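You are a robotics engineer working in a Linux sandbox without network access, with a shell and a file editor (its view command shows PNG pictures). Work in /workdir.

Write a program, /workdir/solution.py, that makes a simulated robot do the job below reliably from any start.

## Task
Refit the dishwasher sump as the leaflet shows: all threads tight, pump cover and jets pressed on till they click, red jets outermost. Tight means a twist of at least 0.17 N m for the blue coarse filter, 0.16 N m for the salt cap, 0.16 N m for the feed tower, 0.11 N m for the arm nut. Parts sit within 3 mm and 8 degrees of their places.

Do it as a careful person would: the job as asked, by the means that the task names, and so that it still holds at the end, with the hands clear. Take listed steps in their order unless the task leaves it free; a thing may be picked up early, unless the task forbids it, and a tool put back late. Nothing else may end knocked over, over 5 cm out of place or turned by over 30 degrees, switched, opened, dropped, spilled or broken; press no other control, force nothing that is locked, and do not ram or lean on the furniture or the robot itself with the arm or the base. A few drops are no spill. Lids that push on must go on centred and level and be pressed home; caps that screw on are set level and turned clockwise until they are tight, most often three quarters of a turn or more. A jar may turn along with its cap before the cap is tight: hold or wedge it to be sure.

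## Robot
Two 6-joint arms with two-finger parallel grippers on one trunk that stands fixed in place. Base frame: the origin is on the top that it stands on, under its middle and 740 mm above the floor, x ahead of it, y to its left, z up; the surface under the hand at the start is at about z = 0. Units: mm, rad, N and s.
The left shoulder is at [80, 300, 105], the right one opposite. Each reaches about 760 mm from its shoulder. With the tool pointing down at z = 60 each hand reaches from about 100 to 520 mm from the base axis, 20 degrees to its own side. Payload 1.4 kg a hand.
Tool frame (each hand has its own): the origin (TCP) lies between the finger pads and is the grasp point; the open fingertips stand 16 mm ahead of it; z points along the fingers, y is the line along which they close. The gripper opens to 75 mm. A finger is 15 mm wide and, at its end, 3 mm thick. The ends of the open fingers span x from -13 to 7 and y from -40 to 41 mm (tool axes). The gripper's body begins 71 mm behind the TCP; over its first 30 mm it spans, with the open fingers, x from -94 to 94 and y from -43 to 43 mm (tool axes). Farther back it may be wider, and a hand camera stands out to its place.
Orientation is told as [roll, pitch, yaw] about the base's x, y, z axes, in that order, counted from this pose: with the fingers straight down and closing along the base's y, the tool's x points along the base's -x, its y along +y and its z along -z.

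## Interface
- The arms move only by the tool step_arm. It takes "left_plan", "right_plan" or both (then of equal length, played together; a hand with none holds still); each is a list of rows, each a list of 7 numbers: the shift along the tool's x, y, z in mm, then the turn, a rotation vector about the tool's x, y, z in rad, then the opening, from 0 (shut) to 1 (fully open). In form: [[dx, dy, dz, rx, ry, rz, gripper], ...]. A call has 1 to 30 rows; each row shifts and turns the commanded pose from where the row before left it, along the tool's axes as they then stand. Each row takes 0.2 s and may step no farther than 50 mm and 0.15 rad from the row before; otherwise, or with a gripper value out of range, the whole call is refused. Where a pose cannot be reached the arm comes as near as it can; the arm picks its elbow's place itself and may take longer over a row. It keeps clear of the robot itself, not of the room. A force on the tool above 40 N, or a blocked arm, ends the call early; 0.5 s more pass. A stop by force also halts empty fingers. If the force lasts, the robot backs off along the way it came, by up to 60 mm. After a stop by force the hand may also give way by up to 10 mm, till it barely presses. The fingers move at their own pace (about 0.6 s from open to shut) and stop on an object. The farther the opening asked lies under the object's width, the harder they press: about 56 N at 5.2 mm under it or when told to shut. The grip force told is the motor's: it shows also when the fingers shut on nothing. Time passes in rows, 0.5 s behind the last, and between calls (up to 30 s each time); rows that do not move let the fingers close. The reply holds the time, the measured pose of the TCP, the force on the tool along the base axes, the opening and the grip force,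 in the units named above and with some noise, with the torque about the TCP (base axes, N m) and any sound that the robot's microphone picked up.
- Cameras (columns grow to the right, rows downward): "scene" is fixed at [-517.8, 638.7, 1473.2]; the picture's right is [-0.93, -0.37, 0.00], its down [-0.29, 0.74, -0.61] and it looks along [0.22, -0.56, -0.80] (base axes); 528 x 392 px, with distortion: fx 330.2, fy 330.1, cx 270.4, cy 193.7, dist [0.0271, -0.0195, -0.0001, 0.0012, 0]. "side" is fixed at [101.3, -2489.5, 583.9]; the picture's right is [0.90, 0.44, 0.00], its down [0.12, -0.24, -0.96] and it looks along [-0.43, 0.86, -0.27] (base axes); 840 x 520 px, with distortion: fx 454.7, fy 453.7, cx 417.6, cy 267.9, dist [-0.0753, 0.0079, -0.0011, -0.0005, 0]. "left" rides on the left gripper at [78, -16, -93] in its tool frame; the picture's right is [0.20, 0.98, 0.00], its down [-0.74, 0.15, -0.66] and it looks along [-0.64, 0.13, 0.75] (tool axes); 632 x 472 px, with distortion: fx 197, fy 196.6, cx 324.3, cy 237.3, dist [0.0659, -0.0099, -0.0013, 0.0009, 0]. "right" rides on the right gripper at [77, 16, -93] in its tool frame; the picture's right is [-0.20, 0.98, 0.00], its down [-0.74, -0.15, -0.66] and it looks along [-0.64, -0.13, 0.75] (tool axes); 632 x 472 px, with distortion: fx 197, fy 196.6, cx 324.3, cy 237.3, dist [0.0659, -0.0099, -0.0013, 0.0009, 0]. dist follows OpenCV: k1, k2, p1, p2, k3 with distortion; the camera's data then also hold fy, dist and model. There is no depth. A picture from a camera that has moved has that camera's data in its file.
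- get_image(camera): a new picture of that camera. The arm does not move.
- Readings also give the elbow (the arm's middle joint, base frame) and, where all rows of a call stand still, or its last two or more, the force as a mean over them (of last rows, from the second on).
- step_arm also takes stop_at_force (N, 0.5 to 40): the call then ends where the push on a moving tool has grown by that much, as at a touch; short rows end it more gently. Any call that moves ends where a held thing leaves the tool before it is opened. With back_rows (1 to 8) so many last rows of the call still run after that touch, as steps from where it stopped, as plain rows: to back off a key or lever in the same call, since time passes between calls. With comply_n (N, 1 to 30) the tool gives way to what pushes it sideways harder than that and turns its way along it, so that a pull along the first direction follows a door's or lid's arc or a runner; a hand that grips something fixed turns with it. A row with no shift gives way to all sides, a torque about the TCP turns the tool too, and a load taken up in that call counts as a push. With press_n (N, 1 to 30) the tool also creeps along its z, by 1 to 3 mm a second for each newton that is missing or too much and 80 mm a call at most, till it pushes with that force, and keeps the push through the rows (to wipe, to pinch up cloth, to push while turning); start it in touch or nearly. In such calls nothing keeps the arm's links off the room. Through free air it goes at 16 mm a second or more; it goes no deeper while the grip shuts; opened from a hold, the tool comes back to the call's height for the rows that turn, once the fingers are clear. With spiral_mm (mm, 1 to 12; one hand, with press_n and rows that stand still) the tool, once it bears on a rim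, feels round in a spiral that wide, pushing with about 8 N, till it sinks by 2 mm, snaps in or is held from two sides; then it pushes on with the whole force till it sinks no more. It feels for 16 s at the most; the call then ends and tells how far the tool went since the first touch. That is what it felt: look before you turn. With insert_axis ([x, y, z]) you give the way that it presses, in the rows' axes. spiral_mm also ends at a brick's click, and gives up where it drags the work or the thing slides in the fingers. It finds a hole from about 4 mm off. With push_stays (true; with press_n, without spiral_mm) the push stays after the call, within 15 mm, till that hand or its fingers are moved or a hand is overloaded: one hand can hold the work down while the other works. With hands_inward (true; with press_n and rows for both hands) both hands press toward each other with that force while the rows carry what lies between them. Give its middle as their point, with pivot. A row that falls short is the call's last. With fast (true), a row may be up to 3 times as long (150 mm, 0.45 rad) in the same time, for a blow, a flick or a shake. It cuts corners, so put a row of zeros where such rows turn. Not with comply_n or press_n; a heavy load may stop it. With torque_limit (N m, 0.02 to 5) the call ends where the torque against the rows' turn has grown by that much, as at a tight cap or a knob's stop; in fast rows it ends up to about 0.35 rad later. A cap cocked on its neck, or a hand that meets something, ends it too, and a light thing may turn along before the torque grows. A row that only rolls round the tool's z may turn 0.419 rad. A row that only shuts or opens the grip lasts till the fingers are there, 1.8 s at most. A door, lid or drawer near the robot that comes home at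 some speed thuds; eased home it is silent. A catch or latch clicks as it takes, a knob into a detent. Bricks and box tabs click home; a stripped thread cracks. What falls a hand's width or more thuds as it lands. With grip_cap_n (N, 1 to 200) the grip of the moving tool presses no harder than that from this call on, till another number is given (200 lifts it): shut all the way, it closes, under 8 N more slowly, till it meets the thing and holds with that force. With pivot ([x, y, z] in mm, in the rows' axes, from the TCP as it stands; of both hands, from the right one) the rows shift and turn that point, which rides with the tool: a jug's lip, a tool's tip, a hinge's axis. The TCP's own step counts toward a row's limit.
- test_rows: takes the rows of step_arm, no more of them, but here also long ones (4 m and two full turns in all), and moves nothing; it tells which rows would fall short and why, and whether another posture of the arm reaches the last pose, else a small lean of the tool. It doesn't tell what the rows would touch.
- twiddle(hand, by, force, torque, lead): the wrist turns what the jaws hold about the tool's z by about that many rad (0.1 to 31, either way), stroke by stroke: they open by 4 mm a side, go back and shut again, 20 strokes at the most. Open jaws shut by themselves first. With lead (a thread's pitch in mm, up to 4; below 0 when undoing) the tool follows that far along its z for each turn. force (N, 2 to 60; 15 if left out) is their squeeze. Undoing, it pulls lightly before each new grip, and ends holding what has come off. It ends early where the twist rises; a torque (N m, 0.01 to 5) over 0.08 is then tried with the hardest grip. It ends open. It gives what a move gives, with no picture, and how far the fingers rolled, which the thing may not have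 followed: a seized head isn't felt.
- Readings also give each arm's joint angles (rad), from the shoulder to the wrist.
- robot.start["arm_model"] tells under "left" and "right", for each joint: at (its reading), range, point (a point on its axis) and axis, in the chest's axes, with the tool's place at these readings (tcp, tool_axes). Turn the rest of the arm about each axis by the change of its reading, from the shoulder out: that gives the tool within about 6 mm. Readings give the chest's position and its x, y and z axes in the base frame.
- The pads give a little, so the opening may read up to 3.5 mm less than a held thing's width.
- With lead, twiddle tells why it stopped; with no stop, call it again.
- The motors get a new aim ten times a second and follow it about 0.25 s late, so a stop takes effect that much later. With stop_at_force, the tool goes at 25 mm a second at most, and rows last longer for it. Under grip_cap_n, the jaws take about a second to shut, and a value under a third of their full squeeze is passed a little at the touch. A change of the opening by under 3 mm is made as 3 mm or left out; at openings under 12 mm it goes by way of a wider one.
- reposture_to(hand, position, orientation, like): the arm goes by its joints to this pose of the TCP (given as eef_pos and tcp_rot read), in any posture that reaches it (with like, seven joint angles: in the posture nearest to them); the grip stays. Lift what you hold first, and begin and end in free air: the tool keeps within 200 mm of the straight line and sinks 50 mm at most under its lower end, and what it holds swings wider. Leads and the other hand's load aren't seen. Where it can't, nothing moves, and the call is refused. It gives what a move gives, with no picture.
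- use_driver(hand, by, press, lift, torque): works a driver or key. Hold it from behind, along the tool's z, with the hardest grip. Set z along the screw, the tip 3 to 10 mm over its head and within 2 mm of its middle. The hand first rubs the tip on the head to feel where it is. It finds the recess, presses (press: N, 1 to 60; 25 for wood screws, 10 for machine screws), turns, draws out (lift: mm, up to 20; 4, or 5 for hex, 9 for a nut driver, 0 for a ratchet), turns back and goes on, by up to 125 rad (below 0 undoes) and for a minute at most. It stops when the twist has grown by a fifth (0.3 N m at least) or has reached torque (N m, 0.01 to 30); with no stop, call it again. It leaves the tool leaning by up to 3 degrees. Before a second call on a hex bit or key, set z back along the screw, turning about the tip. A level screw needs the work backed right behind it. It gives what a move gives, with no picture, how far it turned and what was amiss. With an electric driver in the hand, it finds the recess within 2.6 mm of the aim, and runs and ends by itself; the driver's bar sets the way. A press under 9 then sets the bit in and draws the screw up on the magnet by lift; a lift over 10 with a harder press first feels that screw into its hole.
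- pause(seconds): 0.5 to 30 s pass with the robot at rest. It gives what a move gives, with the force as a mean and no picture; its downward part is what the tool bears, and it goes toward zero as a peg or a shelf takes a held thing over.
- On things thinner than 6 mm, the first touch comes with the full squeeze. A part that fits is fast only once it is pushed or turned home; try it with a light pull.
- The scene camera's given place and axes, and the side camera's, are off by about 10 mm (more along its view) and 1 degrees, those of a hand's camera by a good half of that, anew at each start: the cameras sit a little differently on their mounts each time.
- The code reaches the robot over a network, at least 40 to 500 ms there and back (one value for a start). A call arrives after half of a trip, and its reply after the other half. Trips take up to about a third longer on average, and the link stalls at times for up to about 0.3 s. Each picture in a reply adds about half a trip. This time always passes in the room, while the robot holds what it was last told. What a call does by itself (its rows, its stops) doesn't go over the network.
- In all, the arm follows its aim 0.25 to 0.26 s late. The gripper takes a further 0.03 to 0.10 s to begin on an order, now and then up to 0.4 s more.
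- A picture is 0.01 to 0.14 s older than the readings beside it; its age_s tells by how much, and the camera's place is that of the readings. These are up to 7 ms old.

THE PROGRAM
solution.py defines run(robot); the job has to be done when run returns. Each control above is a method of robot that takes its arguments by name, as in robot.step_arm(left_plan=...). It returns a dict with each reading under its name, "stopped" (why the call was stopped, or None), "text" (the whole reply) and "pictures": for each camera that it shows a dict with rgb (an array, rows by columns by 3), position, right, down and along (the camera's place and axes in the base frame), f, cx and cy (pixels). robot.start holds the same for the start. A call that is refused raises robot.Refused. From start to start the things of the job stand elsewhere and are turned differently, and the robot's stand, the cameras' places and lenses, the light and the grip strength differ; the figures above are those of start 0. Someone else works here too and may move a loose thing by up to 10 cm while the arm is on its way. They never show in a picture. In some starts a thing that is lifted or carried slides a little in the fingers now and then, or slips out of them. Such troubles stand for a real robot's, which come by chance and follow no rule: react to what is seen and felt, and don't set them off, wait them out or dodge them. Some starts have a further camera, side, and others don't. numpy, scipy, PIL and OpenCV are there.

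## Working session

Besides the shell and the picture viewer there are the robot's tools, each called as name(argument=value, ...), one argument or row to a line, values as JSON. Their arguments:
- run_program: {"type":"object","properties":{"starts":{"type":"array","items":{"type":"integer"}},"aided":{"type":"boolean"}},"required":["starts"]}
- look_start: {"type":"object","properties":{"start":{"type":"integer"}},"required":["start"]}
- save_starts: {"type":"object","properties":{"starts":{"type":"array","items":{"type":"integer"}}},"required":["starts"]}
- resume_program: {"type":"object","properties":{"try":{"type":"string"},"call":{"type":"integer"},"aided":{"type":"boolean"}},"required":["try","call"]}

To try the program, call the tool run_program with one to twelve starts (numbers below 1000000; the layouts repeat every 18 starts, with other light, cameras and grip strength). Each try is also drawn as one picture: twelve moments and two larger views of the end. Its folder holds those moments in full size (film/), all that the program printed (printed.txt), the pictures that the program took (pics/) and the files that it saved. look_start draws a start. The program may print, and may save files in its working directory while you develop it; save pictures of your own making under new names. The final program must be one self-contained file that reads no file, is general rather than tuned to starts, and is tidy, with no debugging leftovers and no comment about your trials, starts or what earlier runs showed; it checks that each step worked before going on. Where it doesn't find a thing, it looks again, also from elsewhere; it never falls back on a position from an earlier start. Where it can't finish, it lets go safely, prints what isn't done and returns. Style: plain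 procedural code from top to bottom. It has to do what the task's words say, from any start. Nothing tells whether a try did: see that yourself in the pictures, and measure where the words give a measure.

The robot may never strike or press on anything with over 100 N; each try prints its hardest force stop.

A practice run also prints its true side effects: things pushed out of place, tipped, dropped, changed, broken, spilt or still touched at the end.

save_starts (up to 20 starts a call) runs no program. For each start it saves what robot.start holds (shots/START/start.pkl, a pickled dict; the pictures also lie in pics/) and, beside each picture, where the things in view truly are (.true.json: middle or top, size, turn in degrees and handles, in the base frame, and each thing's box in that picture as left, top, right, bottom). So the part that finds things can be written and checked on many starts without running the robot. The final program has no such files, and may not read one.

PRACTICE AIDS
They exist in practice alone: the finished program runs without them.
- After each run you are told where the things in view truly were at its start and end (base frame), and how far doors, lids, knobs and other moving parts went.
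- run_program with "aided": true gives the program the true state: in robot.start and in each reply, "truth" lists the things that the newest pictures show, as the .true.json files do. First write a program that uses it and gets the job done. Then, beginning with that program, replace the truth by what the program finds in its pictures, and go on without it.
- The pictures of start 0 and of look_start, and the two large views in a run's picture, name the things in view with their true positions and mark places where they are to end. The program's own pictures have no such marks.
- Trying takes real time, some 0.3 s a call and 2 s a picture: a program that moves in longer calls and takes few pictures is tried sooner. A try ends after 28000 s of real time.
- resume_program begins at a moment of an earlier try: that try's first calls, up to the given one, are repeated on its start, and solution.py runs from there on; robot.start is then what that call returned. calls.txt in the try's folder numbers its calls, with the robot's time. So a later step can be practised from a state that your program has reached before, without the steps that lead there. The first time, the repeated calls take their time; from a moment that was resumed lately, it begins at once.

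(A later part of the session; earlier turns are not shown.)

```bash
cd /workdir; cat src/g_finding.py
```

```text
from f_motion import *

# ---------------------------------------------------------------- finding loose parts

# Name, shape, colour, brightness against the bench, and the tilts in degrees at which the part rests.
PARTS = [("flat sieve", "sieve", "grey", (-.8, .1), (0, 180)),
         ("salt strainer", "strainer", "grey", (-.35, .9), (0, 90, 180)),
         ("impeller", "impeller", "grey", (-.3, .9), (0, 113)),
         ("fine filter", "fine filter", "grey", (-.7, .15), (0, 90)),
         ("pump cover", "pump cover", "grey", (-.1, .9), (0, 90, 180)),
         ("salt cap", "salt cap", "grey", (-1.5, -.3), (0, 90, 180)),
         ("coarse filter", "coarse filter", "blue", (-2, 2), (0, 82, 180)),
         ("feed tower", "tower", "grey", (-.6, .4), (0, 91)),
         ("bearing ring", "ring", "yellow", (-2, 2), (0,)),
         ("spray arm", "spray arm", "grey", (-.5, .5), (0,)),
         ("arm nut", "nut", "grey", (-1.5, -.25), (0, 90, 180))]
PARTS += [(colour + " jet", "jet", colour, (-2, 2), (0, 90, 134, 180)) for colour in ("green", "red") for _ in range(2)]
SURE = 0.5


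def skin_points(shape, count):
    """Points spread evenly over the surface of a shape's first solid, with their normals."""
    profile = shape[0].profile
    steps = np.diff(profile, axis=0)
    ends = np.r_[0, np.cumsum(norm(steps) * (profile[1:, 0] + profile[:-1, 0]))]
    at = (np.arange(count) + 0.5) / count * ends[-1]
    r, z = [np.interp(at, ends, c)[:, None] for c in profile.T]
    out, step = turns(2, 2.39996 * np.arange(count))[:, :, 0], unit(steps)[np.searchsorted(ends, at) - 1]
    return r * out + z * UP, step[:, 1:] * out - step[:, :1] * UP


def new_part(name, kind, colour, shade, tilts):
    shape = SHAPES[kind]
    outline = outline_points(shape, 24)
    wings = [np.linspace(a, b, 8) * 0.95 for s in shape if s.kind == "hull" for a, b in s.edges if norm(b - a) > 50]
    skin = np.vstack([skin_points(shape, 12 if wings else 48)[0], *wings])
    middle = UP * outline[:, 2].max() / 2
    return Record(name=name, kind=kind, shape=shape, colour=colour, shade=shade, tilts=np.radians(tilts), outline=outline,
                  skin=skin, middle=middle, size=norm(outline - middle).max(), T=None, score=0., places=[],
                  seated=False, fast=False, setbacks=0, misses=0, failed=[], nipple=0., presses=0,
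                  twist=0., firm=0, checked=False, idle=[0.06])


def colour_features(view):
    """Yellowness, greenness and brightness of each pixel."""
    red, green, blue = np.moveaxis(np.log(cv2.GaussianBlur(view.rgb.astype(np.float32), (0, 0), 0.7) + 12), -1, 0)
    return np.stack([(red + green) / 2 - blue, green - red, (red + green + blue) / 3], -1)


def sample(picture, uv):
    return picture[uv[..., 1].round().astype(int).clip(0, picture.shape[0] - 1),
                   uv[..., 0].round().astype(int).clip(0, picture.shape[1] - 1)].astype(float)


def shown(view, P, others=()):
    seen = in_picture(view, project(view, P))
    seen[seen] = unhidden(P[seen], view.T[:3, 3], [*view.blockers, *others])
    return seen


def learn_grey(job, arm, views):
    """Takes the sump's steel plate as what grey looks like to this hand's camera."""
    plate = apply(job.sump, [(x, y, PLATE_TOP) for x in range(-80, 81, 10) for y in range(-120, 121, 10)])
    seen = [sample(colour_features(v), project(v, plate[shown(v, plate)])) for v in views if v.arm is arm]
    if sum(map(len, seen)) > 50:
        arm.grey = np.median(np.vstack(seen), 0)[:2]


def colour_map(view, colour):
    """How much each pixel, from 0 to 1, has a colour."""
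    if view.colours is None:
        features = colour_features(view)
        yellow, green = np.moveaxis(features[..., :2] - view.arm.grey, -1, 0)
        evidence = {"grey": np.minimum.reduce([(0.2 - yellow) / 0.16, (yellow + 0.4) / 0.2, (0.3 - abs(green + 0.03)) / 0.2]),
                    "blue": (-0.42 - yellow) / 0.25, "red": (-0.52 - green) / 0.3,
                    "green": np.minimum(green - 0.22, yellow + 0.25) / 0.2,
                    "yellow": np.minimum((yellow - 0.66) / 0.2, (green + 0.42) / 0.2)}
        hidden = np.pad(np.zeros(np.subtract(yellow.shape, 2), np.uint8), 1, constant_values=1)
        for solid in view.blockers[0][0]:
            corners = project(view, apply(view.tool, solid.points))
            cv2.fillConvexPoly(hidden, cv2.convexHull(corners[corners[:, 0] > -999].astype(np.int32)), 1)
        view.colours = {k: np.where(hidden, 0.3, (e + 0.5).clip(0, 1)).astype(np.float16) for k, e in evidence.items()}
        view.colours["brightness"] = features[..., 2].astype(np.float16)
    return view.colours[colour]


def ground(job, P):
    """Height of what lies under points: the bench, the board, its peg or the sump's plate."""
    x, y, _ = np.moveaxis(apply(inverse(job.board), P), -1, 0)
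    plate = (abs(apply(inverse(job.sump), P)[..., :2]) < (91, 139)).all(-1)
    peg, board = np.hypot(x - PEG.at[0], y - PEG.at[1]) < 15, (abs(x + 42) < 148) & (abs(y) < 420)
    return np.select([plate, peg, board], [PLATE_TOP, 21., BOARD_TOP], 0.)


def rested(job, part, T):
    """The poses raised or lowered until the part touches the ground."""
    P = apply(T, part.outline)
    return shifted(T, (ground(job, P) - P[..., 2]).max(-1)[..., None] * UP)


def resting_turns(part):
    """Ways that a part may be turned: resting on level ground, or leaning on the board's edge."""
    if part.kind == "spray arm":
        return turns(2, np.arange(30) * np.pi / 30)
    count = 24 if part.kind == "tower" else 12
    return np.vstack([turns(2, np.arange(n) * 2 * np.pi / n) @ turns(1, tilt)
                      for tilt, n in [(t, count if np.sin(t) > 0.1 else 1) for t in part.tilts] + [(0.38, 4)]])


def silhouette(view, part, T):
    """Points on a part, and points that show just outside its outline, in its frame."""
    eye = apply(inverse(T), view.T[:3, 3])
    sight = unit(part.middle - eye)
    across = unit(np.cross(sight, (0.48, 0.6, 0.64)))
    ring = turns(2, np.arange(16) * np.pi / 8)[:, :2, 0] @ (across, np.cross(sight, across))
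    offsets = part.outline - eye
    corners = part.outline[((offsets / (offsets @ sight)[:, None].clip(20)) @ ring.T).argmax(0)]
    outside = corners + max(3.5, 2.5 * norm(eye) / view.f[0]) * ring
    return part.skin, np.vstack([outside + (np.roll(outside, 1, 0) - outside) * t for t in (0, .33, .67)])


def colour_contrast(view, part, T, poses):
    """For poses near T, how much more of the part's colour lies inside its outline than round it."""
    inside, outside = [sample(colour_map(view, part.colour), project(view, apply(poses, P)))
                       for P in silhouette(view, part, T)]
    return inside.mean(-1) - outside.mean(-1)


def climb(job, view, part, T, steps, rng):
    """Slides and turns a resting pose to where the colour contrast is highest."""
    for step in steps:
        moves = rng.standard_normal((100, 3)) * step
        moves[0] = 0
        R, middle = turns(2, moves[:, 2] / max(part.size, 40) / 1.5), apply(T, part.middle)
        poses = frame(R @ T[:3, :3], middle + moves * (1, 1, 0) + R @ (T[:3, 3] - middle))
        contrast = colour_contrast(view, part, T, poses)
        T = along_sight(job, view, part, poses[contrast.argmax()])
    return contrast.max(), T


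def well_known(job, without):
    return [(p.shape, p.T) for p in job.parts if p is not without and p.T is not None and p.score > SURE]


def mounted(job, without):
    """The sump and what sits on it."""
    return [(SUMP, job.sump)] + [(p.shape, p.T) for p in job.parts if p.seated and p is not without]


def colour_spots(job, views, part, near, within):
    """Places on the bench where the views agree on a patch of the part's colour, the plainest first."""
    middle, half = (job.board[:2, 3] - (60, -60), (270, 580)) if near is None else (near[:2], within)
    X, Y = np.meshgrid(*[np.arange(a - 24, b + 24, 4.) for a, b in zip(middle - half, middle + half)], indexing="ij")
    P = np.stack([X.ravel(), Y.ravel(), 0 * X.ravel()], 1)
    P[:, 2], size = ground(job, P) + min(part.middle[2], 21), min(part.size, 30)
    weights = np.array([shown(v, P, well_known(job, part)) / norm(P - v.T[:3, 3]) ** 3 for v in views])
    top = (weights * [sample(colour_map(v, part.colour), project(v, P)) for v in views]).sum(0) / (weights.sum(0) + 1e-12)
    patch = np.subtract(*[cv2.GaussianBlur(top.reshape(X.shape), (0, 0), size / n) for n in (8, 3)])
    peaks = ((patch >= cv2.dilate(patch, np.ones((7, 7)))) & (patch > 0.04)).ravel()
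    x, y, _ = apply(inverse(job.board), P).T
    peaks &= (np.abs(P[:, :2] - middle) < half).all(1) & ((x < 150) | (abs(y) > 230))
    return P[peaks][np.argsort(-patch.ravel()[peaks])]


def along_sight(job, view, part, T):
    """The pose moved along the line of sight until the part rests on the ground."""
    sight = apply(T, part.middle) - view.T[:3, 3]
    return shifted(T, sight * (rested(job, part, T) - T)[2, 3] / min(sight[2], -0.4 * norm(sight)))


def belief(T, point, spread, axes=np.eye(3)):
    """Information matrix for a pose whose deviations are given at a point of it, along and about some axes."""
    lever = np.kron(np.eye(2), axes.T)
    lever[:3, 3:] = axes.T @ np.cross(np.eye(3), T[:3, :3] @ point).T
    return lever.T @ np.diag(np.asarray(spread, float) ** -2) @ lever


def shading_match(view, part, T):
    """Correlation of the picture's brightness with the light that the sky would cast on the part."""
    P, normals = skin_points(part.shape, 500)
    P, normals = apply(T, P + 0.1 * normals), normals @ T[:3, :3].T
    seen = shown(view, P, [(part.shape, T)])
    P, normals = P[seen], normals[seen]
    sky = np.vstack([UP, unit(turns(2, np.arange(6) * np.pi / 3) @ (1, 0, 0.8))])
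    light = np.log(1 + sum(unhidden(P, T[:3, 3] + 1000 * d, [(part.shape, T)]) * (normals @ d).clip(0) for d in sky))
    brightness = sample(colour_map(view, "brightness"), project(view, P))
    if len(P) < 20:
        return 0.
    return np.cov(light, brightness)[0, 1] / np.hypot(light.std() * brightness.std(), 0.02)


def rating(view, part, T, others=()):
    """How well a fitted part matches a view in edges, colour and shading; about 0.6 where it is right."""
    P, tangent = visible_edges(view, part.shape, T, others)
    if len(P) < 12:
        return 0.
    offset, weight = nearest_edges(edge_profiles(view, *edge_geometry(view, T, P, tangent)[:2], 1.5), 1.5)
    edges = np.mean(np.sqrt(weight) * np.exp(-0.5 * (offset / 0.75) ** 2))
    richness = len(P) * norm(view.T[:3, 3] - T[:3, 3]) / (2 * min(part.size, 60) * view.f[0])
    inside, outside = [np.median(sample(colour_map(view, "brightness"), project(view, apply(T, points))))
                       for points in silhouette(view, part, T)]
    odd = max(part.shade[0] - inside + outside, inside - outside - part.shade[1], 0)
    shading = 0.6 if part.colour == "blue" else shading_match(view, part, T)
    return (edges * min(richness, 2.5) ** 0.2 * min(0.45 + 0.65 * colour_contrast(view, part, T, T), 1)
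            * max(1 - odd, 0.5) * (0.75 + 0.33 * shading))


def height_doubt(view, point):
    """By how much, in mm, the height at which a view shows a point may be off."""
    h = error_jacobian(view.arm, point, view.q)[2]
    return float(np.sqrt(h @ view.arm.cov @ h))


def learn_height(job, view, part, T):
    """Corrects an arm's errors by how far a resting part seems to float, and returns the part's pose after that."""
    arm, J = view.arm, error_jacobian(view.arm, T[:3, 3], view.q)
    gain = arm.cov @ J[2] / (J[2] @ arm.cov @ J[2] + 2.5 ** 2)
    change = gain * (rested(job, part, T) - T)[2, 3]
    arm.errors, arm.cov = arm.errors + change, arm.cov - np.outer(gain, J[2] @ arm.cov)
    return nudged(T, J @ change)


def fit_resting(job, views, part, T, others, seed):
    """Fits a part that lies on the ground; on level ground it takes a tilt at which the part can rest.

    The leaflet's drawings look like parts, so a fit that reaches into the leaflet counts less.
    """
    reaches = (10, 5, 3) if part.size > 50 else (6, 3)
    doubt = height_doubt(views[0], T[:3, 3])
    prior = belief(T, part.middle, [6 + doubt] * 3 + [.2] * 3)
    T = fit(views, part.shape, T, prior, others, 4 * (seed % 2), reaches, seed=seed).T
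    tilt = angle_between(T[:3, 2], UP)
    rest = part.tilts[np.abs(part.tilts - tilt).argmin()]
    level = np.ptp(ground(job, apply(T, part.outline) + 9 * np.array([EX, -EX, EY, -EY])[:, None])) == 0
    snug = abs(rest - tilt) < (0.35 if level else 0.12) or np.hypot(*(T[:2, 3] - apply(job.board, PEG.at)[:2])) < 10
    if snug:
        T = swung(T, apply(T, part.middle), unit(np.cross(UP, T[:3, 2])) * (rest - tilt))
    prior = belief(T, part.middle, [4 + doubt, 4 + doubt, doubt + (1 if level else 5)] + [.015 if snug else .1] * 2 + [.1])
    found = fit(views, part.shape, along_sight(job, views[0], part, T), prior, others, reaches=(3,), start=T)
    singly = [fit([v], part.shape, found.T, [1] * 3 + [.004] * 3, others, reaches=(3,)) if views[1:] else found for v in views]
    in_leaflet = np.mean(solid_distance(LEAFLET, apply(inverse(job.board) @ found.T, part.skin)) < 0)
    likelihood = (1 if snug else 0.8 if level else 0.95) * (1 - 0.6 * in_leaflet)
    found.score = likelihood * np.mean([rating(v, part, f.T, others) for v, f in zip(views, singly)])
    return found


def seek(job, views, part, near=None, within=0, fits=3):
    """Poses at which the views show a part, the likeliest first. Views of one place are fitted together."""
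    others = mounted(job, part) + [([BOARD], job.board)]
    Rs, rng, found = resting_turns(part), np.random.default_rng(0), []
    step = min(4 + part.size / 3, 22)
    spots = [spot for spot in colour_spots(job, views, part, near, within) if not taken(job, part, spot[None], 4)]
    for spot in spots[:16]:
        around = spot + min(part.size, 70) * np.array([EX, -EX, EY, -EY, UP / 2, 0 * UP])
        worth = [shown(v, around, others[:1]).mean() ** 3 / norm(v.T[:3, 3] - spot) for v in views]
        showing = [views[i] for i in np.argsort(worth)[::-1][:1 if near is None else 2] if worth[i] > 0.4 * max(worth)]
        if not showing:
            continue
        poses = rested(job, part, frame(Rs, spot - Rs @ part.middle))
        guesses = [climb(job, showing[0], part, T, [step], rng) for T in poses]
        guesses = guesses[:1] + sorted(guesses[1:], key=lambda g: -g[0])[:2 * fits]
        guesses = [climb(job, showing[0], part, T, [step, step / 2, step / 4], rng) for _, T in guesses]
        guesses = guesses[:1] + sorted(guesses[1:], key=lambda g: -g[0])[:fits]
        found += [(fit_resting(job, showing, part, T, others, 1), showing) for contrast, T in guesses if contrast > 0.3]
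    if near is not None and part.T is not None and norm(apply(part.T, part.middle) - near) < 10:
        found += [(fit_resting(job, views, part, part.T, others, seed), views) for seed in (0, 1)]
    found.sort(key=lambda f: -f[0].score)
    again = [fit_resting(job, showing, part, f.T, others, seed) for f, showing in found[:3] for seed in (2, 3)]
    found = sorted([f for f, _ in found] + again, key=lambda f: -f.score)
    return [f for f in found if not taken(job, part, apply(f.T, part.skin), 0)]


def fit_all_turns(job, views, part, found):
    """Fits a part anew, where it was found, from every way that it may be turned; returns the best fit."""
    Rs, others = resting_turns(part), mounted(job, part) + [([BOARD], job.board)]
    fits = [fit_resting(job, views, part, T, others, 0) for T in frame(Rs, apply(found.T, part.middle) - Rs @ part.middle)]
    return max([found] + [f for f in fits if not taken(job, part, apply(f.T, part.skin), 0)], key=lambda f: f.score)


def taken(job, part, points, margin):
    """Whether the towel, an arm's foot, or another part that was seen well, is where the points are."""
    known = well_known(job, part) + [([TOWEL], job.board), (POSTS, np.eye(4))]
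    return np.mean(clearance(points[:, None], 0, known, floor=False) < margin) > 0.3


def find_parts(job, views, parts):
    """Finds the parts, those that are easiest to tell first, and notes where else each might be."""
    for part in parts:
        part.T, part.score = None, 0.
    found = {}
    for part in sorted(parts, key=lambda p: (-p.size * (p.kind != "fine filter") - 12 * (p.kind == "jet"))):
        earlier = [f for f in found.get(part.name, []) if not taken(job, part, apply(f.T, part.skin), 3)]
        found[part.name] = earlier or seek(job, views, part, fits=6 if part.size > 50 else 3)
        part.places = [apply(f.T, part.middle) for f in found[part.name]]
        if part.places:
            part.T, part.score = found[part.name][0].T, found[part.name][0].score
```

```bash
cd /workdir; cat src/h_planning.py src/j_job.py
```

```text
from g_finding import *

# ---------------------------------------------------------------- choosing grasps and ways

# Points of the pads, in the tool frame, that a part's axis may pass through.
DEEP, TIP, CORNER = (-1.4, 0, 5), (1, 0, 11), (3.2, 0, 12.3)
TIP_CORNERS = np.array([(7.5, 0, 15.5), (-5, 0, 15.5)])
# Where a part is taken: half width, height of the lowest fingertip, place along the part, pad, greatest lean, cost.
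GRIPS = {
    "sieve": [(29.8, 4.5, 0, TIP, 50, 0)],
    "strainer": [(18.2, 15.2, 0, TIP, 60, 0), (18.2, 6, 0, TIP, 180, .2)],
    "impeller": [(7, 15, 0, TIP, 115, 0)],
    "fine filter": [(23.1, 22, 0, DEEP, 180, 0), (23.1, 29, 0, TIP, 70, .2)],
    "pump cover": [(25.7, 10, 0, DEEP, 180, 0), (25.7, 19, 0, TIP, 60, .3)],
    "salt cap": [(26.5, 9, 0, DEEP, 180, 0), (26.5, 17, 0, TIP, 60, .3)],
    "coarse filter": [(25.2, 41, 0, TIP, 180, 0)],
    "tower": [(17.1, 50, 0, DEEP, 135, 0), (8.1, 70, 0, TIP, 135, 2)],
    "ring": [(16.2, 1.3, 0, CORNER, 50, 0)],
    "spray arm": [(23.1, 3, 0, TIP, 50, 0)] + [(16.3, 3, x, TIP, 50, .8) for x in (-45, 45)]
                 + [(13.7, 3, x, TIP, 50, 2) for x in (-96, 96)],
    "nut": [(15.3, 5, 0, TIP, 180, 0)],
    "jet": [(7.9, 3.8, 0, TIP, 180, 0), (7.9, 4.8, 0, CORNER, 180, .3)],
}
SPINS = frame(turns(2, np.arange(24) * np.pi / 12))
BARRED = 1e3
# A part's place on the sump, the height of its foot there, that of the rim that it has to find,
# and the height at which it comes to bear before it is pressed or screwed down.
SEATS = {
    "sieve": (FILTER_SEAT, PLATE_TOP, 49.6, PLATE_TOP), "strainer": (SALT_SEAT, PLATE_TOP, 47.8, PLATE_TOP),
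    "impeller": (PUMP_SEAT, PLATE_TOP, 52.5, PLATE_TOP), "fine filter": (FILTER_SEAT, PLATE_TOP, 50.5, PLATE_TOP),
    "pump cover": (PUMP_SEAT, PLATE_TOP, 61.8, 40), "salt cap": (SALT_SEAT, 35, 59.7, 44),
    "coarse filter": (FILTER_SEAT, 37, 76.8, 43), "tower": (TOWER_SEAT, 35, 47.5, 44),
    "ring": (TOWER_SEAT, 97.2, 138.8, 97.2), "spray arm": (TOWER_SEAT, 106, 138.8, 106),
    "nut": (TOWER_SEAT, 125, 138.8, 137),
}
# The twist, in N m, at which a thread is tight, and its pitch.
THREADS = {"salt cap": (0.16, 3), "coarse filter": (0.17, 6), "tower": (0.16, 3), "nut": (0.11, 2)}
SNAPS = ("pump cover", "jet")
# The height of a jet's foot on the spray arm, and the angle by which that arm tips on its bearing.
JET_FOOT, PLAY = 16., 0.06
SUPPORTS = {"ring": "tower", "spray arm": "tower", "nut": "spray arm", "jet": "spray arm"}


def part_of(job, kind):
    return next(part for part in job.parts if part.kind == kind)


def seat_of(job, part):
    """Where a part belongs, going by what it sits on."""
    if part.kind == "jet":
        T = apply(part_of(job, "spray arm").T, (part.nipple, 0, JET_FOOT))
        return Record(T=frame(p=T), rim=T[2] + 8.6, bearing=T[2] + 2.5)
    at, foot, rim, bearing = SEATS[part.kind]
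    centre = apply(job.sump, (*at, 0))
    if part.kind in SUPPORTS:
        under = part_of(job, SUPPORTS[part.kind]).T
        centre = apply(under, (rim - under[2, 3]) * UP)
    return Record(T=frame(p=(*centre[:2], foot)), rim=rim, bearing=bearing)


def grasps_of(part, arm):
    """The ways to hold a part: the tool's frames in the part's, the widths and the costs."""
    grasps = []
    for half, tip, along, pad, most, cost in GRIPS[part.kind]:
        for lean in np.radians([a for a in np.arange(-175, 181, 5) if abs(a) <= most and (abs(a) < 60 or a % 10 == 0)]):
            height = tip + max(3.5, ((TIP_CORNERS - pad) @ (np.sin(lean), 0, np.cos(lean))).max())
            grasps.append((tool_frame((along, 0, height), 0, lean), pad, 2 * half, cost))
    if part.kind in ("jet", "fine filter", "coarse filter"):
        grasps += [(frame(turns(0, side * np.pi / 2), part.middle), (x, 0, 11), 2 * part.middle[2], 2)
                   for side in (1, -1) for x in (-2, 1, 4)]
    G, pads, widths, costs = map(np.array, zip(*grasps))
    G = shifted(G, -(G[:, :3, :3] @ pads[..., None])[..., 0])
    balls, radii = hand_balls(arm, 40)
    clear = clearance(apply(G, balls[radii > 5]), radii[radii > 5], [(part.shape, np.eye(4))], floor=False) > 5
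    return G[clear], widths[clear], costs[clear]


def backed_off(T, distance):
    """Tool poses drawn back, half upward and half along the fingers."""
    return shifted(T, distance * unit(UP - T[..., :3, 2]))


def rest_pose(arm):
    return polar_pose(arm, *SURVEY[-1])


def surroundings(job, arm, without=None):
    """Everything that a hand has to keep clear of; the other hand is at rest."""
    other = rest_pose(next(a for a in job.arms.values() if a is not arm))
    return fixtures(job) + bodies(job, without) + [([box((-110, -60, -230), (110, 60, 20))], other)]


def strain(arm, T):
    """The cost of tool poses for the arm's limits."""
    room = ease(arm, T)
    return np.where(room > 0.03, 2 * np.clip(1 - room / 0.35, 0, 1) ** 2 + 60 * (0.08 - room).clip(0), BARRED)


def pose_costs(job, arm, part, T, width, raised):
    """The cost of tool poses at a part, and of the raised ones from which they are reached."""
    costs = np.where((T[..., 2, 2] < 0.2) & (abs(T[..., 2, 1]) < 0.6), 0., BARRED)
    balls, radii = hand_balls(arm, width)
    free = costs < BARRED
    costs[free] = np.where((T[free][:, 2, :3] @ balls.T + T[free][:, 2, 3:] - radii).min(1) > 0.5, 0, BARRED)
    for poses in (T, raised):
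        free = costs < BARRED
        costs[free] = np.maximum(costs[free], strain(arm, poses[free]))
    free = costs < BARRED
    if free.any():
        room = clearance(apply(T[free], balls), radii, surroundings(job, arm, part))
        wrist = np.abs(joints_to(arm, T[free])[:, 4:])
        costs[free] += np.where(room > 0.5, 1.5 * np.clip(1 - room / 3.5, 0, 1) ** 2, BARRED) + 0.1 * (wrist ** 2).sum(1)
    return costs


def level_spun(part, T):
    """A part's poses with all the turns about its axis that look alike."""
    if part.kind == "spray arm":
        return T[..., None, :, :] @ SPINS[::12]
    axis = T[..., :3, 2]
    side = unit(np.cross(UP, axis) + 1e-3 * EY)
    side = unit(side - axis * (side * axis).sum(-1, keepdims=True))
    return frame(np.stack([np.cross(side, axis), side, axis], -1), T[..., :3, 3])[..., None, :, :] @ SPINS


def resting_costs(job, arm, part, places, G, widths):
    """Tool poses and costs for taking or leaving a part at places with grasps G, at the best turn for each."""
    poses, costs = np.zeros((len(places), len(G), 4, 4)), np.zeros((len(places), len(G)))
    for width, first in [(width, first) for width in set(widths) for first in range(0, len(places), 12)]:
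        T = level_spun(part, places[first:first + 12])[:, None] @ G[None, widths == width, None]
        each = pose_costs(job, arm, part, T, min(width, 75), backed_off(T, 40))
        poses[first:first + 12, widths == width] = np.take_along_axis(T, each.argmin(-1)[..., None, None, None], 2)[:, :, 0]
        costs[first:first + 12, widths == width] = each.min(-1)
    return poses, costs


def seat_costs(job, arm, part, G, width):
    """For each grasp: the part's pose on its seat at the best turn, the cost, and the range of turn round it."""
    seat = seat_of(job, part)
    poses = frame(job.sump[:3, :3], seat.T[:3, 3]) @ SPINS
    T = poses[None] @ G[:, None]
    costs = pose_costs(job, arm, part, T, min(width + 9, 75), shifted(T, max(seat.rim + 12 - seat.T[2, 3], 35) * UP))
    costs += 0.6 * (np.arccos(-G[:, None, 2, 2].clip(-1, 1)) / 0.9) ** 2
    if part.kind == "spray arm":
        costs += 1.5 * np.abs(SPINS[:, 0, 0]) ** 0.5
    span = np.zeros(costs.shape)
    if part.kind in THREADS:
        for k in range(1, 5):
            ends = np.maximum(np.roll(costs, k, 1), np.roll(costs, -k, 1))
            span += (span == k - 1) & (ends < np.minimum(costs + 1.5, BARRED))
        costs += np.array([BARRED, 4, 1.2, 0.3, 0])[span.astype(int)]
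    best = costs.argmin(1)
    return poses[best], costs.min(1), span[np.arange(len(G)), best] * np.pi / 12


def free_places(job, part):
    """Resting poses on level ground, clear of other things, where a part can be put down to be taken anew."""
    spots = apply(job.board, [(x, y, 0) for x in range(-230, 80, 20) for y in range(-470, 481, 20)])
    reach = 20 if part.kind == "spray arm" else min(part.size, 40) + 8
    ring = reach * np.vstack([0 * UP, SPINS[::3, :3, 0]])
    under = ground(job, spots[:, None] + ring)
    spots[:, 2] = under[:, 0]
    obstacles = fixtures(job) + bodies(job, part)
    spots = spots[(np.ptp(under, axis=1) == 0) & (under[:, 0] <= BOARD_TOP) & (spots[:, 0] > 165)]
    spots = spots[clearance(spots[:, None] + 2 * ring + 14 * UP, 0, obstacles, floor=False) > 2]
    chosen = [spots[norm(spots - apply(part.T, part.middle)).argmin()]]
    while len(chosen) < 14:
        chosen.append(spots[norm(spots[:, None] - chosen).min(1).argmax()])
    tilts = [t for t in part.tilts if t < 3 and t <= angle_between(part.T[:3, 2], UP) + 0.3]
    Rs = np.vstack([SPINS[:12 if part.kind == "spray arm" else 1, :3, :3] if t == 0 else SPINS[::3, :3, :3] @ turns(1, t)
                    for t in tilts])
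    places = rested(job, part, frame(Rs, np.array(chosen)[:, None] - Rs @ part.middle).reshape(-1, 4, 4))
    outlines = apply(places, np.vstack([part.outline[::5], part.skin]))
    level = np.ptp(ground(job, outlines[:, None] + 8 * SPINS[::6, None, :3, 0]), axis=(1, 2)) == 0
    return places[level & (clearance(outlines + 12 * UP, 0, obstacles, floor=False) > 8)]


def pick_costs(job, part, G, openings):
    """Tool poses and costs for each hand to take a part with grasps G. Poses like those that have failed cost more."""
    picks, costs = map(np.vstack, zip(*[resting_costs(job, arm, part, part.T[None], G, openings) for arm in job.arms.values()]))
    for k, T in part.failed:
        costs[k] += 2 * np.exp(-norm((picks[k] - T)[:, :3, :3].reshape(-1, 9)) ** 2 / 0.1)
    return picks, costs


def plan(job, part, gap):
    """The first move of the cheapest way to bring a part to its seat, putting it down in between where needed."""
    arms = list(job.arms.values())
    G, widths, own = grasps_of(part, arms[0])
    own = own + 2.5
    picks, costs = pick_costs(job, part, G, widths + 2 * gap)
    direct = np.array([seat_costs(job, arm, part, G, widths[0])[1] for arm in arms])
    onward, targets = direct, np.full(direct.shape, -1)
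    if (costs + own + direct).min() > 6.5:
        places = free_places(job, part)
        stops = np.stack([resting_costs(job, arm, part, places, G, widths + 14)[1] for arm in arms], 1)
        stops += (0.5 * (places[:, 2, 2] < 0.9) + norm(places[:, :3, 3] - part.T[:3, 3]) / 1000)[:, None, None]
        for _ in range(4 * bool(len(places))):
            through = stops + (stops + own + onward).min((1, 2))[:, None, None]
            targets, onward = np.where(through.min(0) < direct, through.argmin(0), -1), np.minimum(through.min(0), direct)
    total = costs + own + onward
    k, g = np.unravel_index(total.argmin(), total.shape)
    note(job, "  plan", arms[k].name, total[k, g], "lean", np.degrees(np.arctan2(G[g, 0, 2], -G[g, 2, 2])), widths[g], "joints", joints_to(arms[k], picks[k, g]).round(2).tolist(), targets[k, g] >= 0)
    if total[k, g] < BARRED:
        return Record(arm=arms[k], hand=k, pick=picks[k, g], width=widths[g], opening=min(widths[g] + 2 * gap, 75),
                      place=places[targets[k, g]] if targets[k, g] >= 0 else None)


def plan_askew(job, part):
    """A move into the open for a small part that lies where no proper grasp has room: the jaws take it across a slant."""
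    R = (turns(0, np.radians([-55, -40, -25, 25, 40, 55]))[:, None] @ turns(1, np.arange(24) * np.pi / 12)).reshape(-1, 3, 3)
    extent = R[:, :, 1] @ (part.outline - part.middle).T
    centres = part.middle + R[:, :, 1] * (extent.max(1) + extent.min(1))[:, None] / 2
    G = np.vstack([frame(R, centres - R @ pad) for pad in (TIP, CORNER)])
    widths, places = np.tile(np.ptp(extent, axis=1).round(), 2), free_places(job, part)
    picks, costs = pick_costs(job, part, G, widths + 7)
    costs += 0.4 * (np.arange(len(G)) >= len(R)) + BARRED * (widths > 68)
    k, g = np.unravel_index(costs.argmin(), costs.shape)
    note(job, "  askew", k, costs[k, g], widths[g], picks[k, g, :3, :3])
    if costs[k, g] < BARRED and part.size < 40 and len(places):
        return Record(arm=list(job.arms.values())[k], hand=k, pick=picks[k, g], width=widths[g] - 2, opening=widths[g] + 7,
                      place=places[0])


def look_poses(job, arm, part, point):
    """Two tool poses from which the hand's camera sees a place well and from different sides, and their cost.

    After setbacks with a part the choice is varied, so that a misleading view is not taken again and again.
    """
    bearing = np.arctan2(*(point - arm.base)[1::-1])
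    rolls, pitches = np.radians([-100, -70, -35, 0, 35, 70, 100]), np.radians(range(-25, 66, 15))
    roll, pitch, x, z = [a.ravel() for a in np.meshgrid(rolls, pitches, (0, 30, 60), (55, 85, 125, 180))]
    T = tool_frame(point, bearing + roll, pitch)
    T = shifted(T, -T[:, :3, 0] * x[:, None] - T[:, :3, 2] * z[:, None])
    camera = T @ arm.mount
    sight = camera[:, :3, 3] - point
    off_axis = np.arccos(-(unit(sight) * camera[:, :3, 2]).sum(1)) + np.arctan2(min(part.size, 55) + 18, norm(sight))
    costs = (strain(arm, T) + abs(norm(sight) - 130 - part.size) / 70 + 3 * (unit(sight)[:, 2] - 0.85) ** 2
             + 0.15 * roll ** 2 + 10 * (off_axis - 0.78).clip(0) + 0.6 * min(part.setbacks, 3) * job.rng.random(len(T)))
    balls, radii = hand_balls(arm, 75)
    free = np.flatnonzero(costs < BARRED)
    obstacles = surroundings(job, arm) + [([stud(60, -20, 25)], frame(p=point))]
    free = free[clearance(apply(T[free], balls), radii, obstacles) > 15]
    around = point + np.vstack([12 * SPINS[::6, :3, 0], 6 * SPINS[::6, :3, 0] - 5 * UP, 0 * UP])
    blockers = fixtures(job) + bodies(job, part)
    free = free[np.argsort(costs[free])[:60]]
    for i in free:
        costs[i] += 3 * np.mean(~unhidden(around, point + sight[i], blockers))
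    if not len(free):
        return [], BARRED
    first = free[costs[free].argmin()]
    apart = norm(unit(sight[free]) - unit(sight[first]))
    second = free[(costs[free] + 8 * (0.35 - apart).clip(0) + 0.3 * abs(roll[free] - roll[first])).argmin()]
    return [T[first], T[second]], costs[first] + costs[second]


def way_to(job, arm, T, caution=1):
    """Joint readings along a short way to a pose that keeps the hand, and what it holds, clear of everything."""
    goal, t = joints_to(arm, T), np.linspace(0, 1, 21)[:, None]
    bumps = np.array([(0, -rise, fold, rise * level - fold * level, 0, 0)
                      for rise in (0, .07, .15, .25, .4, .6) for fold in (0, .2, .45, -.25) for level in (0, 1)])
    paths = []
    for wait in (0, 0.2):
        share = np.clip((t - wait) / (1 - 2 * wait), 0, 1)
        paths += list(arm.q + share * (goal - arm.q) + bumps[:, None] * np.minimum(1, 5 * np.minimum(t, 1 - t)))
    paths = np.array(paths)
    paths = paths.clip(np.minimum(JOINT_LOW + 0.04, goal), np.maximum(JOINT_HIGH - 0.04, goal))
    poses = true_pose(arm, paths)
    balls, radii = hand_balls(arm, max(arm.opening, arm.width))
    if arm.load is not None:
        load = apply(arm.held, np.vstack([arm.load.outline[::4], arm.load.skin]))
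        balls, radii = np.vstack([balls, load]), np.r_[radii, np.zeros(len(load))]
    costs = norm(np.diff(poses[..., :3, 3], axis=1)).sum(1) / 100
    for room, enough in ((clearance(apply(poses, balls), radii, surroundings(job, arm, arm.load)), 20),
                         (self_clearance(arm, paths, poses), 14 * caution)):
        wanted = np.minimum(enough, np.minimum(room[:, :1] + 60 * caution * t.T, room[:, -1:] + 60 * caution * (1 - t.T)))
        costs += ((wanted - room).clip(0) ** 2).max(1) / 15
    return paths[costs.argmin(), 1:]
from i_handling import *

# ---------------------------------------------------------------- the job


def install(job, part):
    note(job, "PART", part.name)
    job.clicks, upset = 0, False
    for _ in range(14):
        if clicked(job, part):
            part.T, part.seated, part.fast = seat_of(job, part).T, True, True
        if part.seated and part.fast:
            return
        try:
            if upset:
                see_sump(job)
            upset = False
            (fasten if part.seated else bring)(job, part)
        except Setback as setback:
            print(part.name + ":", setback)
            note(job, "SETBACK", part.name, setback)
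            part.setbacks, upset = part.setbacks + 1, True
            recover(job)
    raise Unfinished("the " + part.name + " could not be fitted")


def find_all(job):
    views = survey(job)
    for arm in job.arms.values():
        learn_grey(job, arm, views)
    find_parts(job, views, job.parts)


def fit_all(job):
    spray_arm, jets = part_of(job, "spray arm"), [part for part in job.parts if part.kind == "jet"]
    for part in job.parts:
        job.robot.keep(job)  # DEV
        if part.kind == "jet" and not part.seated:
            spray_arm.fast = abs(skew(job, spray_arm)) < 0.2
            install(job, spray_arm)
            used = [jet.nipple for jet in jets if jet.seated]
            free = [x for x in NIPPLES if (abs(x) > 100) == (part.colour == "red") and x not in used]
            part.nipple = min(free, key=lambda x: apply(spray_arm.T, x * EX)[1])
        install(job, part)
    job.robot.keep(job)  # DEV
    see_sump(job)
    spray_arm.fast = False
    install(job, spray_arm)


def park(job):
    recover(job)
    for arm in job.arms.values():
        arm.opening = 75
        follow(job, arm, way_to(job, arm, rest_pose(arm)) if job.sump is not None else [joints_to(arm, rest_pose(arm))])


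def run(robot):
    job = Record(robot=robot, arms={hand: new_arm(robot.start, hand) for hand in ("left", "right")},
                 parts=[new_part(*entry) for entry in PARTS], sump=None, board=None, drift=np.zeros((6, 6)), clicks=0,
                 origin=None, rng=np.random.default_rng(0))
    job = robot.resumed(job)  # DEV
    try:
        if job.sump is None: find_all(job)  # DEV
        # FINAL find_all(job)
        fit_all(job)
        twists = ["%s %.2f" % (part.name, part.twist) for part in job.parts if part.kind in THREADS]
        print("The sump is refitted. Twists in N m:", ", ".join(twists))
    except Exception as trouble:
        note(job, "TRACE", __import__("traceback").format_exc())
        print("Stopped:", trouble)
        print("Not done:", ", ".join(part.name for part in job.parts if not (part.seated and part.fast)))
    try:
        park(job)
    except (Setback, robot.Refused) as trouble:
        print("The hands are not parked:", trouble)
```

```bash
cd /workdir; sed -n 1,330p src/i_handling.py
```

```text
from h_planning import *

# ---------------------------------------------------------------- looking closely


def travel(job, arm, T):
    """Takes a hand through free air to a pose, once the other is at rest."""
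    for other in job.arms.values():
        if other is not arm and norm(other.q - joints_to(other, rest_pose(other))) > 0.3:
            follow(job, other, way_to(job, other, rest_pose(other)))
    for caution in (1, 2, 4):
        reply = follow(job, arm, way_to(job, arm, T, caution))
        if norm(difference(true_pose(arm), T)[:3]) < 25 and not reply["stopped"]:
            return
    raise Setback("the hand did not get through")


def views_of(job, part, point):
    """Two close views of a place, by the hand that sees it best."""
    offers = [(arm, *look_poses(job, arm, part, point)) for arm in job.arms.values()]
    arm, poses, _ = min(offers, key=lambda o: o[2] + 0.5 * (norm(o[0].q - joints_to(o[0], rest_pose(o[0]))) < 0.3))
    arm.opening, views = 75, []
    for T in poses:
        travel(job, arm, T)
        views.append(look(job, arm))
    return views


def overview(job):
    views = []
    for arm in job.arms.values():
        arm.opening = 75
        for place in SURVEY:
            travel(job, arm, polar_pose(arm, *place))
            views.append(look(job, arm))
            views[-1].slopes = None
    return views


def inspect(job, part):
    """Finds a part's pose from close by. Where it isn't, the search widens, up to the whole bench."""
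    for overviews, least in enumerate((0.43, 0.43, 0.4, 0.36)):
        if overviews:
            find_parts(job, overview(job), [part])
        places, tried = [] if part.T is None else [apply(part.T, part.middle)], []
        if overviews or part.score <= SURE:
            places += part.places
        while places and len(tried) < 4:
            point = places.pop(0)
            if any(norm(point - p) < 25 for p in tried):
                continue
            tried.append(point)
            views = views_of(job, part, point)
            if views and norm((point - seat_of(job, part).T[:3, 3])[:2]) < 40 and see_on_seat(job, part, views):
                return
            found = seek(job, views, part, point, 50, 12) if views else []
            if found and 0.3 < found[0].score < 0.58:
                found = [fit_all_turns(job, views, part, found[0])]
            note(job, "  inspect", point, views and views[0].arm.name, [(f.score, apply(f.T, part.middle), np.degrees(angle_between(f.T[:3, 2], UP))) for f in found[:4]])
            for view in views: snap(job, view, part, found[0].T if found else frame(p=point), "inspect %.2f" % (found[0].score if found else 0))  # DEV
            expected = found and part.score > 0.4 and norm(apply(found[0].T, part.middle) - apply(part.T, part.middle)) < 10
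            if found and found[0].score > least - 0.1 * expected:
                part.T, part.score = learn_height(job, views[0], part, found[0].T), max(found[0].score, SURE + 0.01)
                return
            around = seek(job, views, part, point, 170) if views else []
            places = [apply(f.T, part.middle) for f in around[:1] if f.score > 0.3] + places
    raise Unfinished("the " + part.name + " was not found")


def see_again(job, part, view, slack):
    """Corrects the pose of a part that has been seen, and makes sure that it is still there."""
    tilt = 0.015 if part.T[2, 2] > 0.998 else 0.05
    spread = [slack, slack, 1 + min(height_doubt(view, part.T[:3, 3]), slack), tilt, tilt, 0.06]
    others = mounted(job, part) + [([BOARD], shifted(job.board, -3 * UP))]
    tries = [fit([view], part.shape, part.T, belief(part.T, part.middle, spread), others, shift, (5, 3))
             for shift in (0, int(3 * slack))]
    found = max(tries, key=lambda f: f.score + 0.3 * colour_contrast(view, part, f.T, f.T))
    contrast = colour_contrast(view, part, found.T, found.T)
    note(job, "  again", difference(found.T, part.T)[:3], found.score, found.count, contrast)
    snap(job, view, part, found.T, "again %.2f" % found.score)
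    if found.count > 15 and (found.score < 0.33 or contrast < 0.1 and part.colour != "grey"):
        part.seated = False
        raise Setback("it is no longer where it was")
    part.T = found.T


def see_load(job, arm, view):
    """Finds how the part lies in the fingers: it can slide along the pads and pivot between them."""
    part, T = arm.load, view.tool @ arm.held
    pinch, found = apply(inverse(arm.held), 8 * UP), None
    for slack, angle in [(1, 0), (2, 0), (2, .2), (2, -.2), (2, .45), (2, -.45), (2, .7), (2, -.7)]:
        T0 = swung(T, apply(T, pinch), angle * view.tool[:3, 1])
        pivoting = 0.002 * min(part.size, 30) * slack
        prior = belief(T0, pinch, [2.5 * slack, 1.2, 2.5 * slack, .03, pivoting, .03], view.tool[:3, :3])
        other = fit([view], part.shape, T0, prior, mounted(job, part), 12 * (slack - 1), (6, 3))
        other.score -= 6 * abs(angle) / max(part.size, 20)
        if found is None or other.score > found.score + max(0.04, 6 / (1 + found.count)):
            found = other
        if found.score > 0.6:
            break
    note(job, "  load", difference(inverse(view.tool) @ found.T, arm.held) * (1, 1, 1, 57.3, 57.3, 57.3), found.score, found.count, "y", (inverse(view.tool) @ found.T)[1, 3])
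    snap(job, view, part, found.T, "load %.2f" % found.score)
    if found.score > 0.3:
        part.T, arm.held = found.T, inverse(view.tool) @ found.T


def see_support(job, part, view):
    """Corrects the pose of the tower or the spray arm, for a part that goes on it; tells whether that was seen."""
    if part.kind not in SUPPORTS:
        return True
    under = part_of(job, SUPPORTS[part.kind])
    others = mounted(job, under) + [(part.shape, part.T)] * (part.T is not None and not part.seated)
    T0 = frame(upright(under.T), apply(job.sump, (*TOWER_SEAT, SEATS[under.kind][1])))
    prior = [1.5, 1.5, 1, .01, .01]
    tries = [fit([view], under.shape, T0, prior + [0.02], others, reaches=reaches) for reaches in ((3,), (8, 4))]
    for angle in sorted(np.arange(-7, 9) * np.pi / 16, key=abs) * (under.kind == "spray arm"):
        if max(f.score for f in tries) < 0.5:
            tries.append(fit([view], under.shape, T0 @ frame(turns(2, angle)), prior + [0.1], others, reaches=(16, 8, 4)))
    found = max(tries, key=lambda f: f.score)
    note(job, "  support", difference(found.T, T0) * (1, 1, 1, 57.3, 57.3, 57.3), found.score, found.count, len(tries))
    snap(job, view, under, found.T, "support %.2f" % found.score)
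    move_seated(job, under, found.T if found.score > 0.37 else T0)
    return found.score > 0.37


def see_sump(job):
    """Looks at the sump anew, which may have been pushed, and at the spray arm, which turns freely."""
    spray_arm = part_of(job, "spray arm")
    allow_drift(job, 2)
    for view in views_of(job, spray_arm, apply(job.sump, 60 * UP))[1:]:
        if spray_arm.seated:
            see_support(job, part_of(job, "jet"), view)


def upright(T):
    return turn(aligning(T[:3, 2], UP)) @ T[:3, :3]


def move_seated(job, part, T):
    """Notes a new pose of a part on the sump; the jets go along with the spray arm."""
    for jet in job.parts:
        if jet.kind == "jet" and jet.seated and part.kind == "spray arm":
            jet.T = T @ inverse(part.T) @ jet.T
    part.T = T


def skew(job, part):
    """The angle by which the spray arm is off the sump's long axis."""
    x, y, _ = job.sump[:3, :3].T @ part.T[:3, 0]
    return np.arctan2(y, x) % np.pi - np.pi / 2


def see_on_seat(job, part, views):
    """Tells whether a part is seen at its seat, and notes whether it sits there centred, level and low enough."""
    see_support(job, part, views[0])
    seat, others = seat_of(job, part), mounted(job, part)
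    last = seat.T if part.T is None else part.T
    swing = .15 if part.kind == "spray arm" else .01
    heights = {seat.T[2, 3], seat.bearing, np.clip(last[2, 3], seat.T[2, 3], seat.rim)}
    snug = max((fit(views, part.shape, frame(upright(last), (*seat.T[:2, 3], z)), [.8, .8, 3, .015, .015, swing], others,
                    reaches=(5, 3)) for z in heights), key=lambda f: f.score)
    free = max((fit(views, part.shape, T, belief(T, part.middle, [5, 5, 5, .2, .2, swing]), others, reaches=(10, 5, 3),
                    seed=seed) for T in (snug.T, last) for seed in range(2)), key=lambda f: f.score)
    found = snug if snug.score > free.score - 0.08 else free
    depths = np.arange(-9, 10.)[:, None] * (found is free and len(views) == 1)
    feet = found.T[:3, 3] + depths * unit(found.T[:3, 3] - views[0].T[:3, 3])
    miss = norm(feet - feet.clip(seat.T[:3, 3] - 2 * UP, (*seat.T[:2, 3], seat.bearing + 1))).min()
    note(job, "  on seat", "snug", snug.T[:3, 3] - seat.T[:3, 3], snug.score, "free", free.T[:3, 3] - seat.T[:3, 3], np.degrees(angle_between(free.T[:3, 2], UP)), free.score, snug.count, "miss", miss)
    snap(job, views[0], part, found.T, "seat %.2f" % found.score)
    coloured = part.colour == "grey" or max(colour_contrast(v, part, found.T, found.T) for v in views) > 0.15
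    seen = found.score > 0.4 and coloured
    part.seated = seen and miss < 2.8 and angle_between(found.T[:3, 2], UP) < 0.12
    if seen:
        move_seated(job, part, snug.T if part.seated else found.T)
        part.score = 1.
    return seen


# ---------------------------------------------------------------- taking and putting down


def close_on(job, arm, part, G, width, tolerance=1.5):
    """Brings the open hand to the grasp G on a part, and shuts it."""
    opening = arm.opening
    settle(job, arm, part.T @ G, 8 * UP, tolerance, 3)
    miss = apply(inverse(true_pose(arm)), apply(part.T @ G, 8 * UP)) - 8 * UP
    if norm(miss) > 3: note(job, "  far", miss, "q", arm.q * 100, "want", joints_to(arm, part.T @ G) * 100, "aim", arm.aim * 100, "F", arm.force)  # DEV
    if norm(miss) > 5.5:
        raise Setback("the hand did not get down to it")
    set_grip(job, arm, 0)
    note(job, "  grip", arm.name, "miss", miss, "width", arm.width, width, "F", arm.force)
    if not -5.8 < arm.width - width < 2.5:
        set_grip(job, arm, opening)
        raise Setback("the fingers did not close on it as they should")
    arm.load, arm.held = part, shifted(inverse(G), miss * (1, 0, 1))


def grip(job, arm, part, T, width, opening, above):
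    """Closes a hand on a part, aiming anew by a look from above and by one from right at it."""
    G, arm.opening = inverse(part.T) @ T, opening
    travel(job, arm, above)
    see_again(job, part, look(job, arm), 2 if part.seated else 6)
    glide(job, arm, part.T @ G, 12)
    if not part.seated:
        see_again(job, part, look(job, arm), 2.5)
    close_on(job, arm, part, G, width)


def held_down(job, arm):
    """Tells by a light pull whether the load is fast to what it sits on."""
    follow(job, arm, [arm.q], down=0)
    T = true_pose(arm)
    glide(job, arm, shifted(T, 7 * UP), down=0)
    note(job, "    pull", (true_pose(arm) - T)[:3, 3], "F", arm.force)
    return true_pose(arm)[2, 3] < T[2, 3] + 2.5


def lift(job, arm):
    """Raises the load clear of what it rests on, and sees how it lies in the fingers."""
    part, seat = arm.load, seat_of(job, arm.load)
    on_seat = norm((part.T - seat.T)[:2, 3]) < 15
    if on_seat and part.T[2, 3] < seat.rim + 3 and held_down(job, arm):
        part.seated = True
        let_go(job, arm, lambda T: shifted(T, 35 * UP))
        raise Setback("it has caught on its seat")
    part.seated, T = False, true_pose(arm)
    rise = max(14, seat.rim + 10 - part.T[2, 3]) if on_seat else 14
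    end = backed_off(shifted(T, (rise - 14) * UP), 40)
    follow(job, arm, line(arm, T, shifted(T, rise * UP)) + [joints_to(arm, end)], 14)
    see_load(job, arm, look(job, arm))


def pick(job, part, move):
    part.failed.append((move.hand, move.pick))
    grip(job, move.arm, part, move.pick, move.width, move.opening, backed_off(move.pick, 40))
    job.origin = part.T
    lift(job, move.arm)
    part.failed.pop()
    part.misses = 0


def lower(job, arm, P, least):
    """Lowers the load, turned as P and over its place, until it is held up or its foot is at the least height."""
    goal = arm.load.T[2, 3]
    while goal > least and arm.load.T[2, 3] < goal + 2.5:
        goal = max(min(arm.load.T[2, 3], goal) - 7, least)
        glide(job, arm, shifted(P, (goal - P[2, 3]) * UP) @ inverse(arm.held), 4, down=0)
        note(job, "    lower", goal - P[2, 3], (arm.load.T - P)[:3, 3], "F", arm.force)


def let_go(job, arm, away):
    """Eases the push, opens, and draws the hand back to a pose that the function gives."""
    follow(job, arm, [arm.q], down=1)
    arm.load = None
    set_grip(job, arm, arm.width + 12)
    glide(job, arm, away(true_pose(arm)), 16)


def set_down(job, arm, P):
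    """Lowers the load from over a resting pose until the ground bears it, and lets go."""
    part = arm.load
    glide(job, arm, shifted(P, 4 * UP) @ inverse(arm.held), 12)
    lower(job, arm, P, P[2, 3] - 17)
    let_go(job, arm, lambda T: backed_off(T, 45))
    part.T, part.places = rested(job, part, part.T), []


def put_down(job, arm, places):
    """Sets the load down on the best of some resting poses that the hand can reach, or nearly reach."""
    part, G = arm.load, inverse(arm.held)
    for rise in (0, 2, 5):
        poses, costs = resting_costs(job, arm, part, shifted(places, rise * UP), G[None], np.array([arm.width + 9]))
        costs = costs[:, 0] + 0.5 * (places[:, 2, 2] < 0.9) + 1.5 * (np.arange(len(places)) > 0)
        if costs.min() < BARRED:
            P = poses[costs.argmin(), 0] @ arm.held
            note(job, "  put down", rise, P[:3, 3], np.degrees(angle_between(P[:3, 2], UP)), costs.min())
            travel(job, arm, backed_off(P @ G, 25))
            see_load(job, arm, look(job, arm))
            set_down(job, arm, P)
            return
    raise Setback("it cannot be put down as it is held")


# ---------------------------------------------------------------- fitting


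def wiggle(job, arm, P, radius):
    """Rubs the load round a small circle, so that it drops over the rim that holds it up."""
    T = shifted(P, (arm.load.T[2, 3] - P[2, 3]) * UP) @ inverse(arm.held)
    circle = np.vstack([radius * SPINS[::3, :3, 0], radius * EX, 0 * EX])
    follow(job, arm, joints_to(arm, shifted(T, circle)), 0.75 * radius, down=5)
    note(job, "    wiggle", radius, (arm.load.T - P)[:3, 3], "F", arm.force)


def rub_down(job, arm, P):
    """Lowers the load, rubbing it round where it is held up; tells whether it has got down onto its seat."""
    part, seat = arm.load, seat_of(job, arm.load)
    for radius in (1, 2.5, 4.5, 2.5, 0):
        lower(job, arm, P, seat.bearing - 4)
        if part.T[2, 3] < min(seat.bearing + 2.5, seat.rim - 4) or not radius:
            return part.T[2, 3] < seat.bearing + 3
        wiggle(job, arm, P, radius)


def tipping(T, x):
    """How the spray arm turns from the pose T once a push on the nipple at x has taken up the play of its bearing."""
    return PLAY * np.sign(x) * T[:3, 1]


def slip_over(job, arm, P):
    """Lowers a jet and sees whether it is over its nipple. If it stands on top, that tells how far it is from the camera."""
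    part, under = arm.load, part_of(job, "spray arm")
    lower(job, arm, P, P[2, 3] - PLAY * abs(part.nipple) - 1)
    wiggle(job, arm, P, 1.2)
    view = make_view(take_picture(job, arm), np.eye(4))
    place_view(arm, view)
    sight, before = unit(part.T[:3, 3] - view.T[:3, 3]), part.T
    see_load(job, arm, view)
    x, y, _ = apply(inverse(under.T), part.T[:3, 3])
    poses = [under.T @ frame(turns(2, angle)) for angle in (0, y / x)]
    found = max((fit([view], under.shape, swung(T, apply(T, 9 * UP), tipping(T, x)), [1.5, 1.5, 1.5, .02, .02, .03],
                     mounted(job, under) + [(part.shape, part.T)], reaches=reaches)
                 for T in poses for reaches in ((3,), (10, 5, 3))), key=lambda f: f.score)
    snap(job, view, under, found.T, "tipped %.2f" % found.score)
    if found.score < 0.37:
        return False
    move_seated(job, under, frame(upright(found.T), under.T[:3, 3]))
    foot, depth = apply(found.T, (part.nipple, 0, JET_FOOT)), np.clip(sight @ (before - part.T)[:3, 3], -4, 4)
    misses = part.T[:3, 3] + depth * sight - foot - np.linspace(0, 3, 7)[:, None] * found.T[:3, 2]
    along = misses @ sight
```

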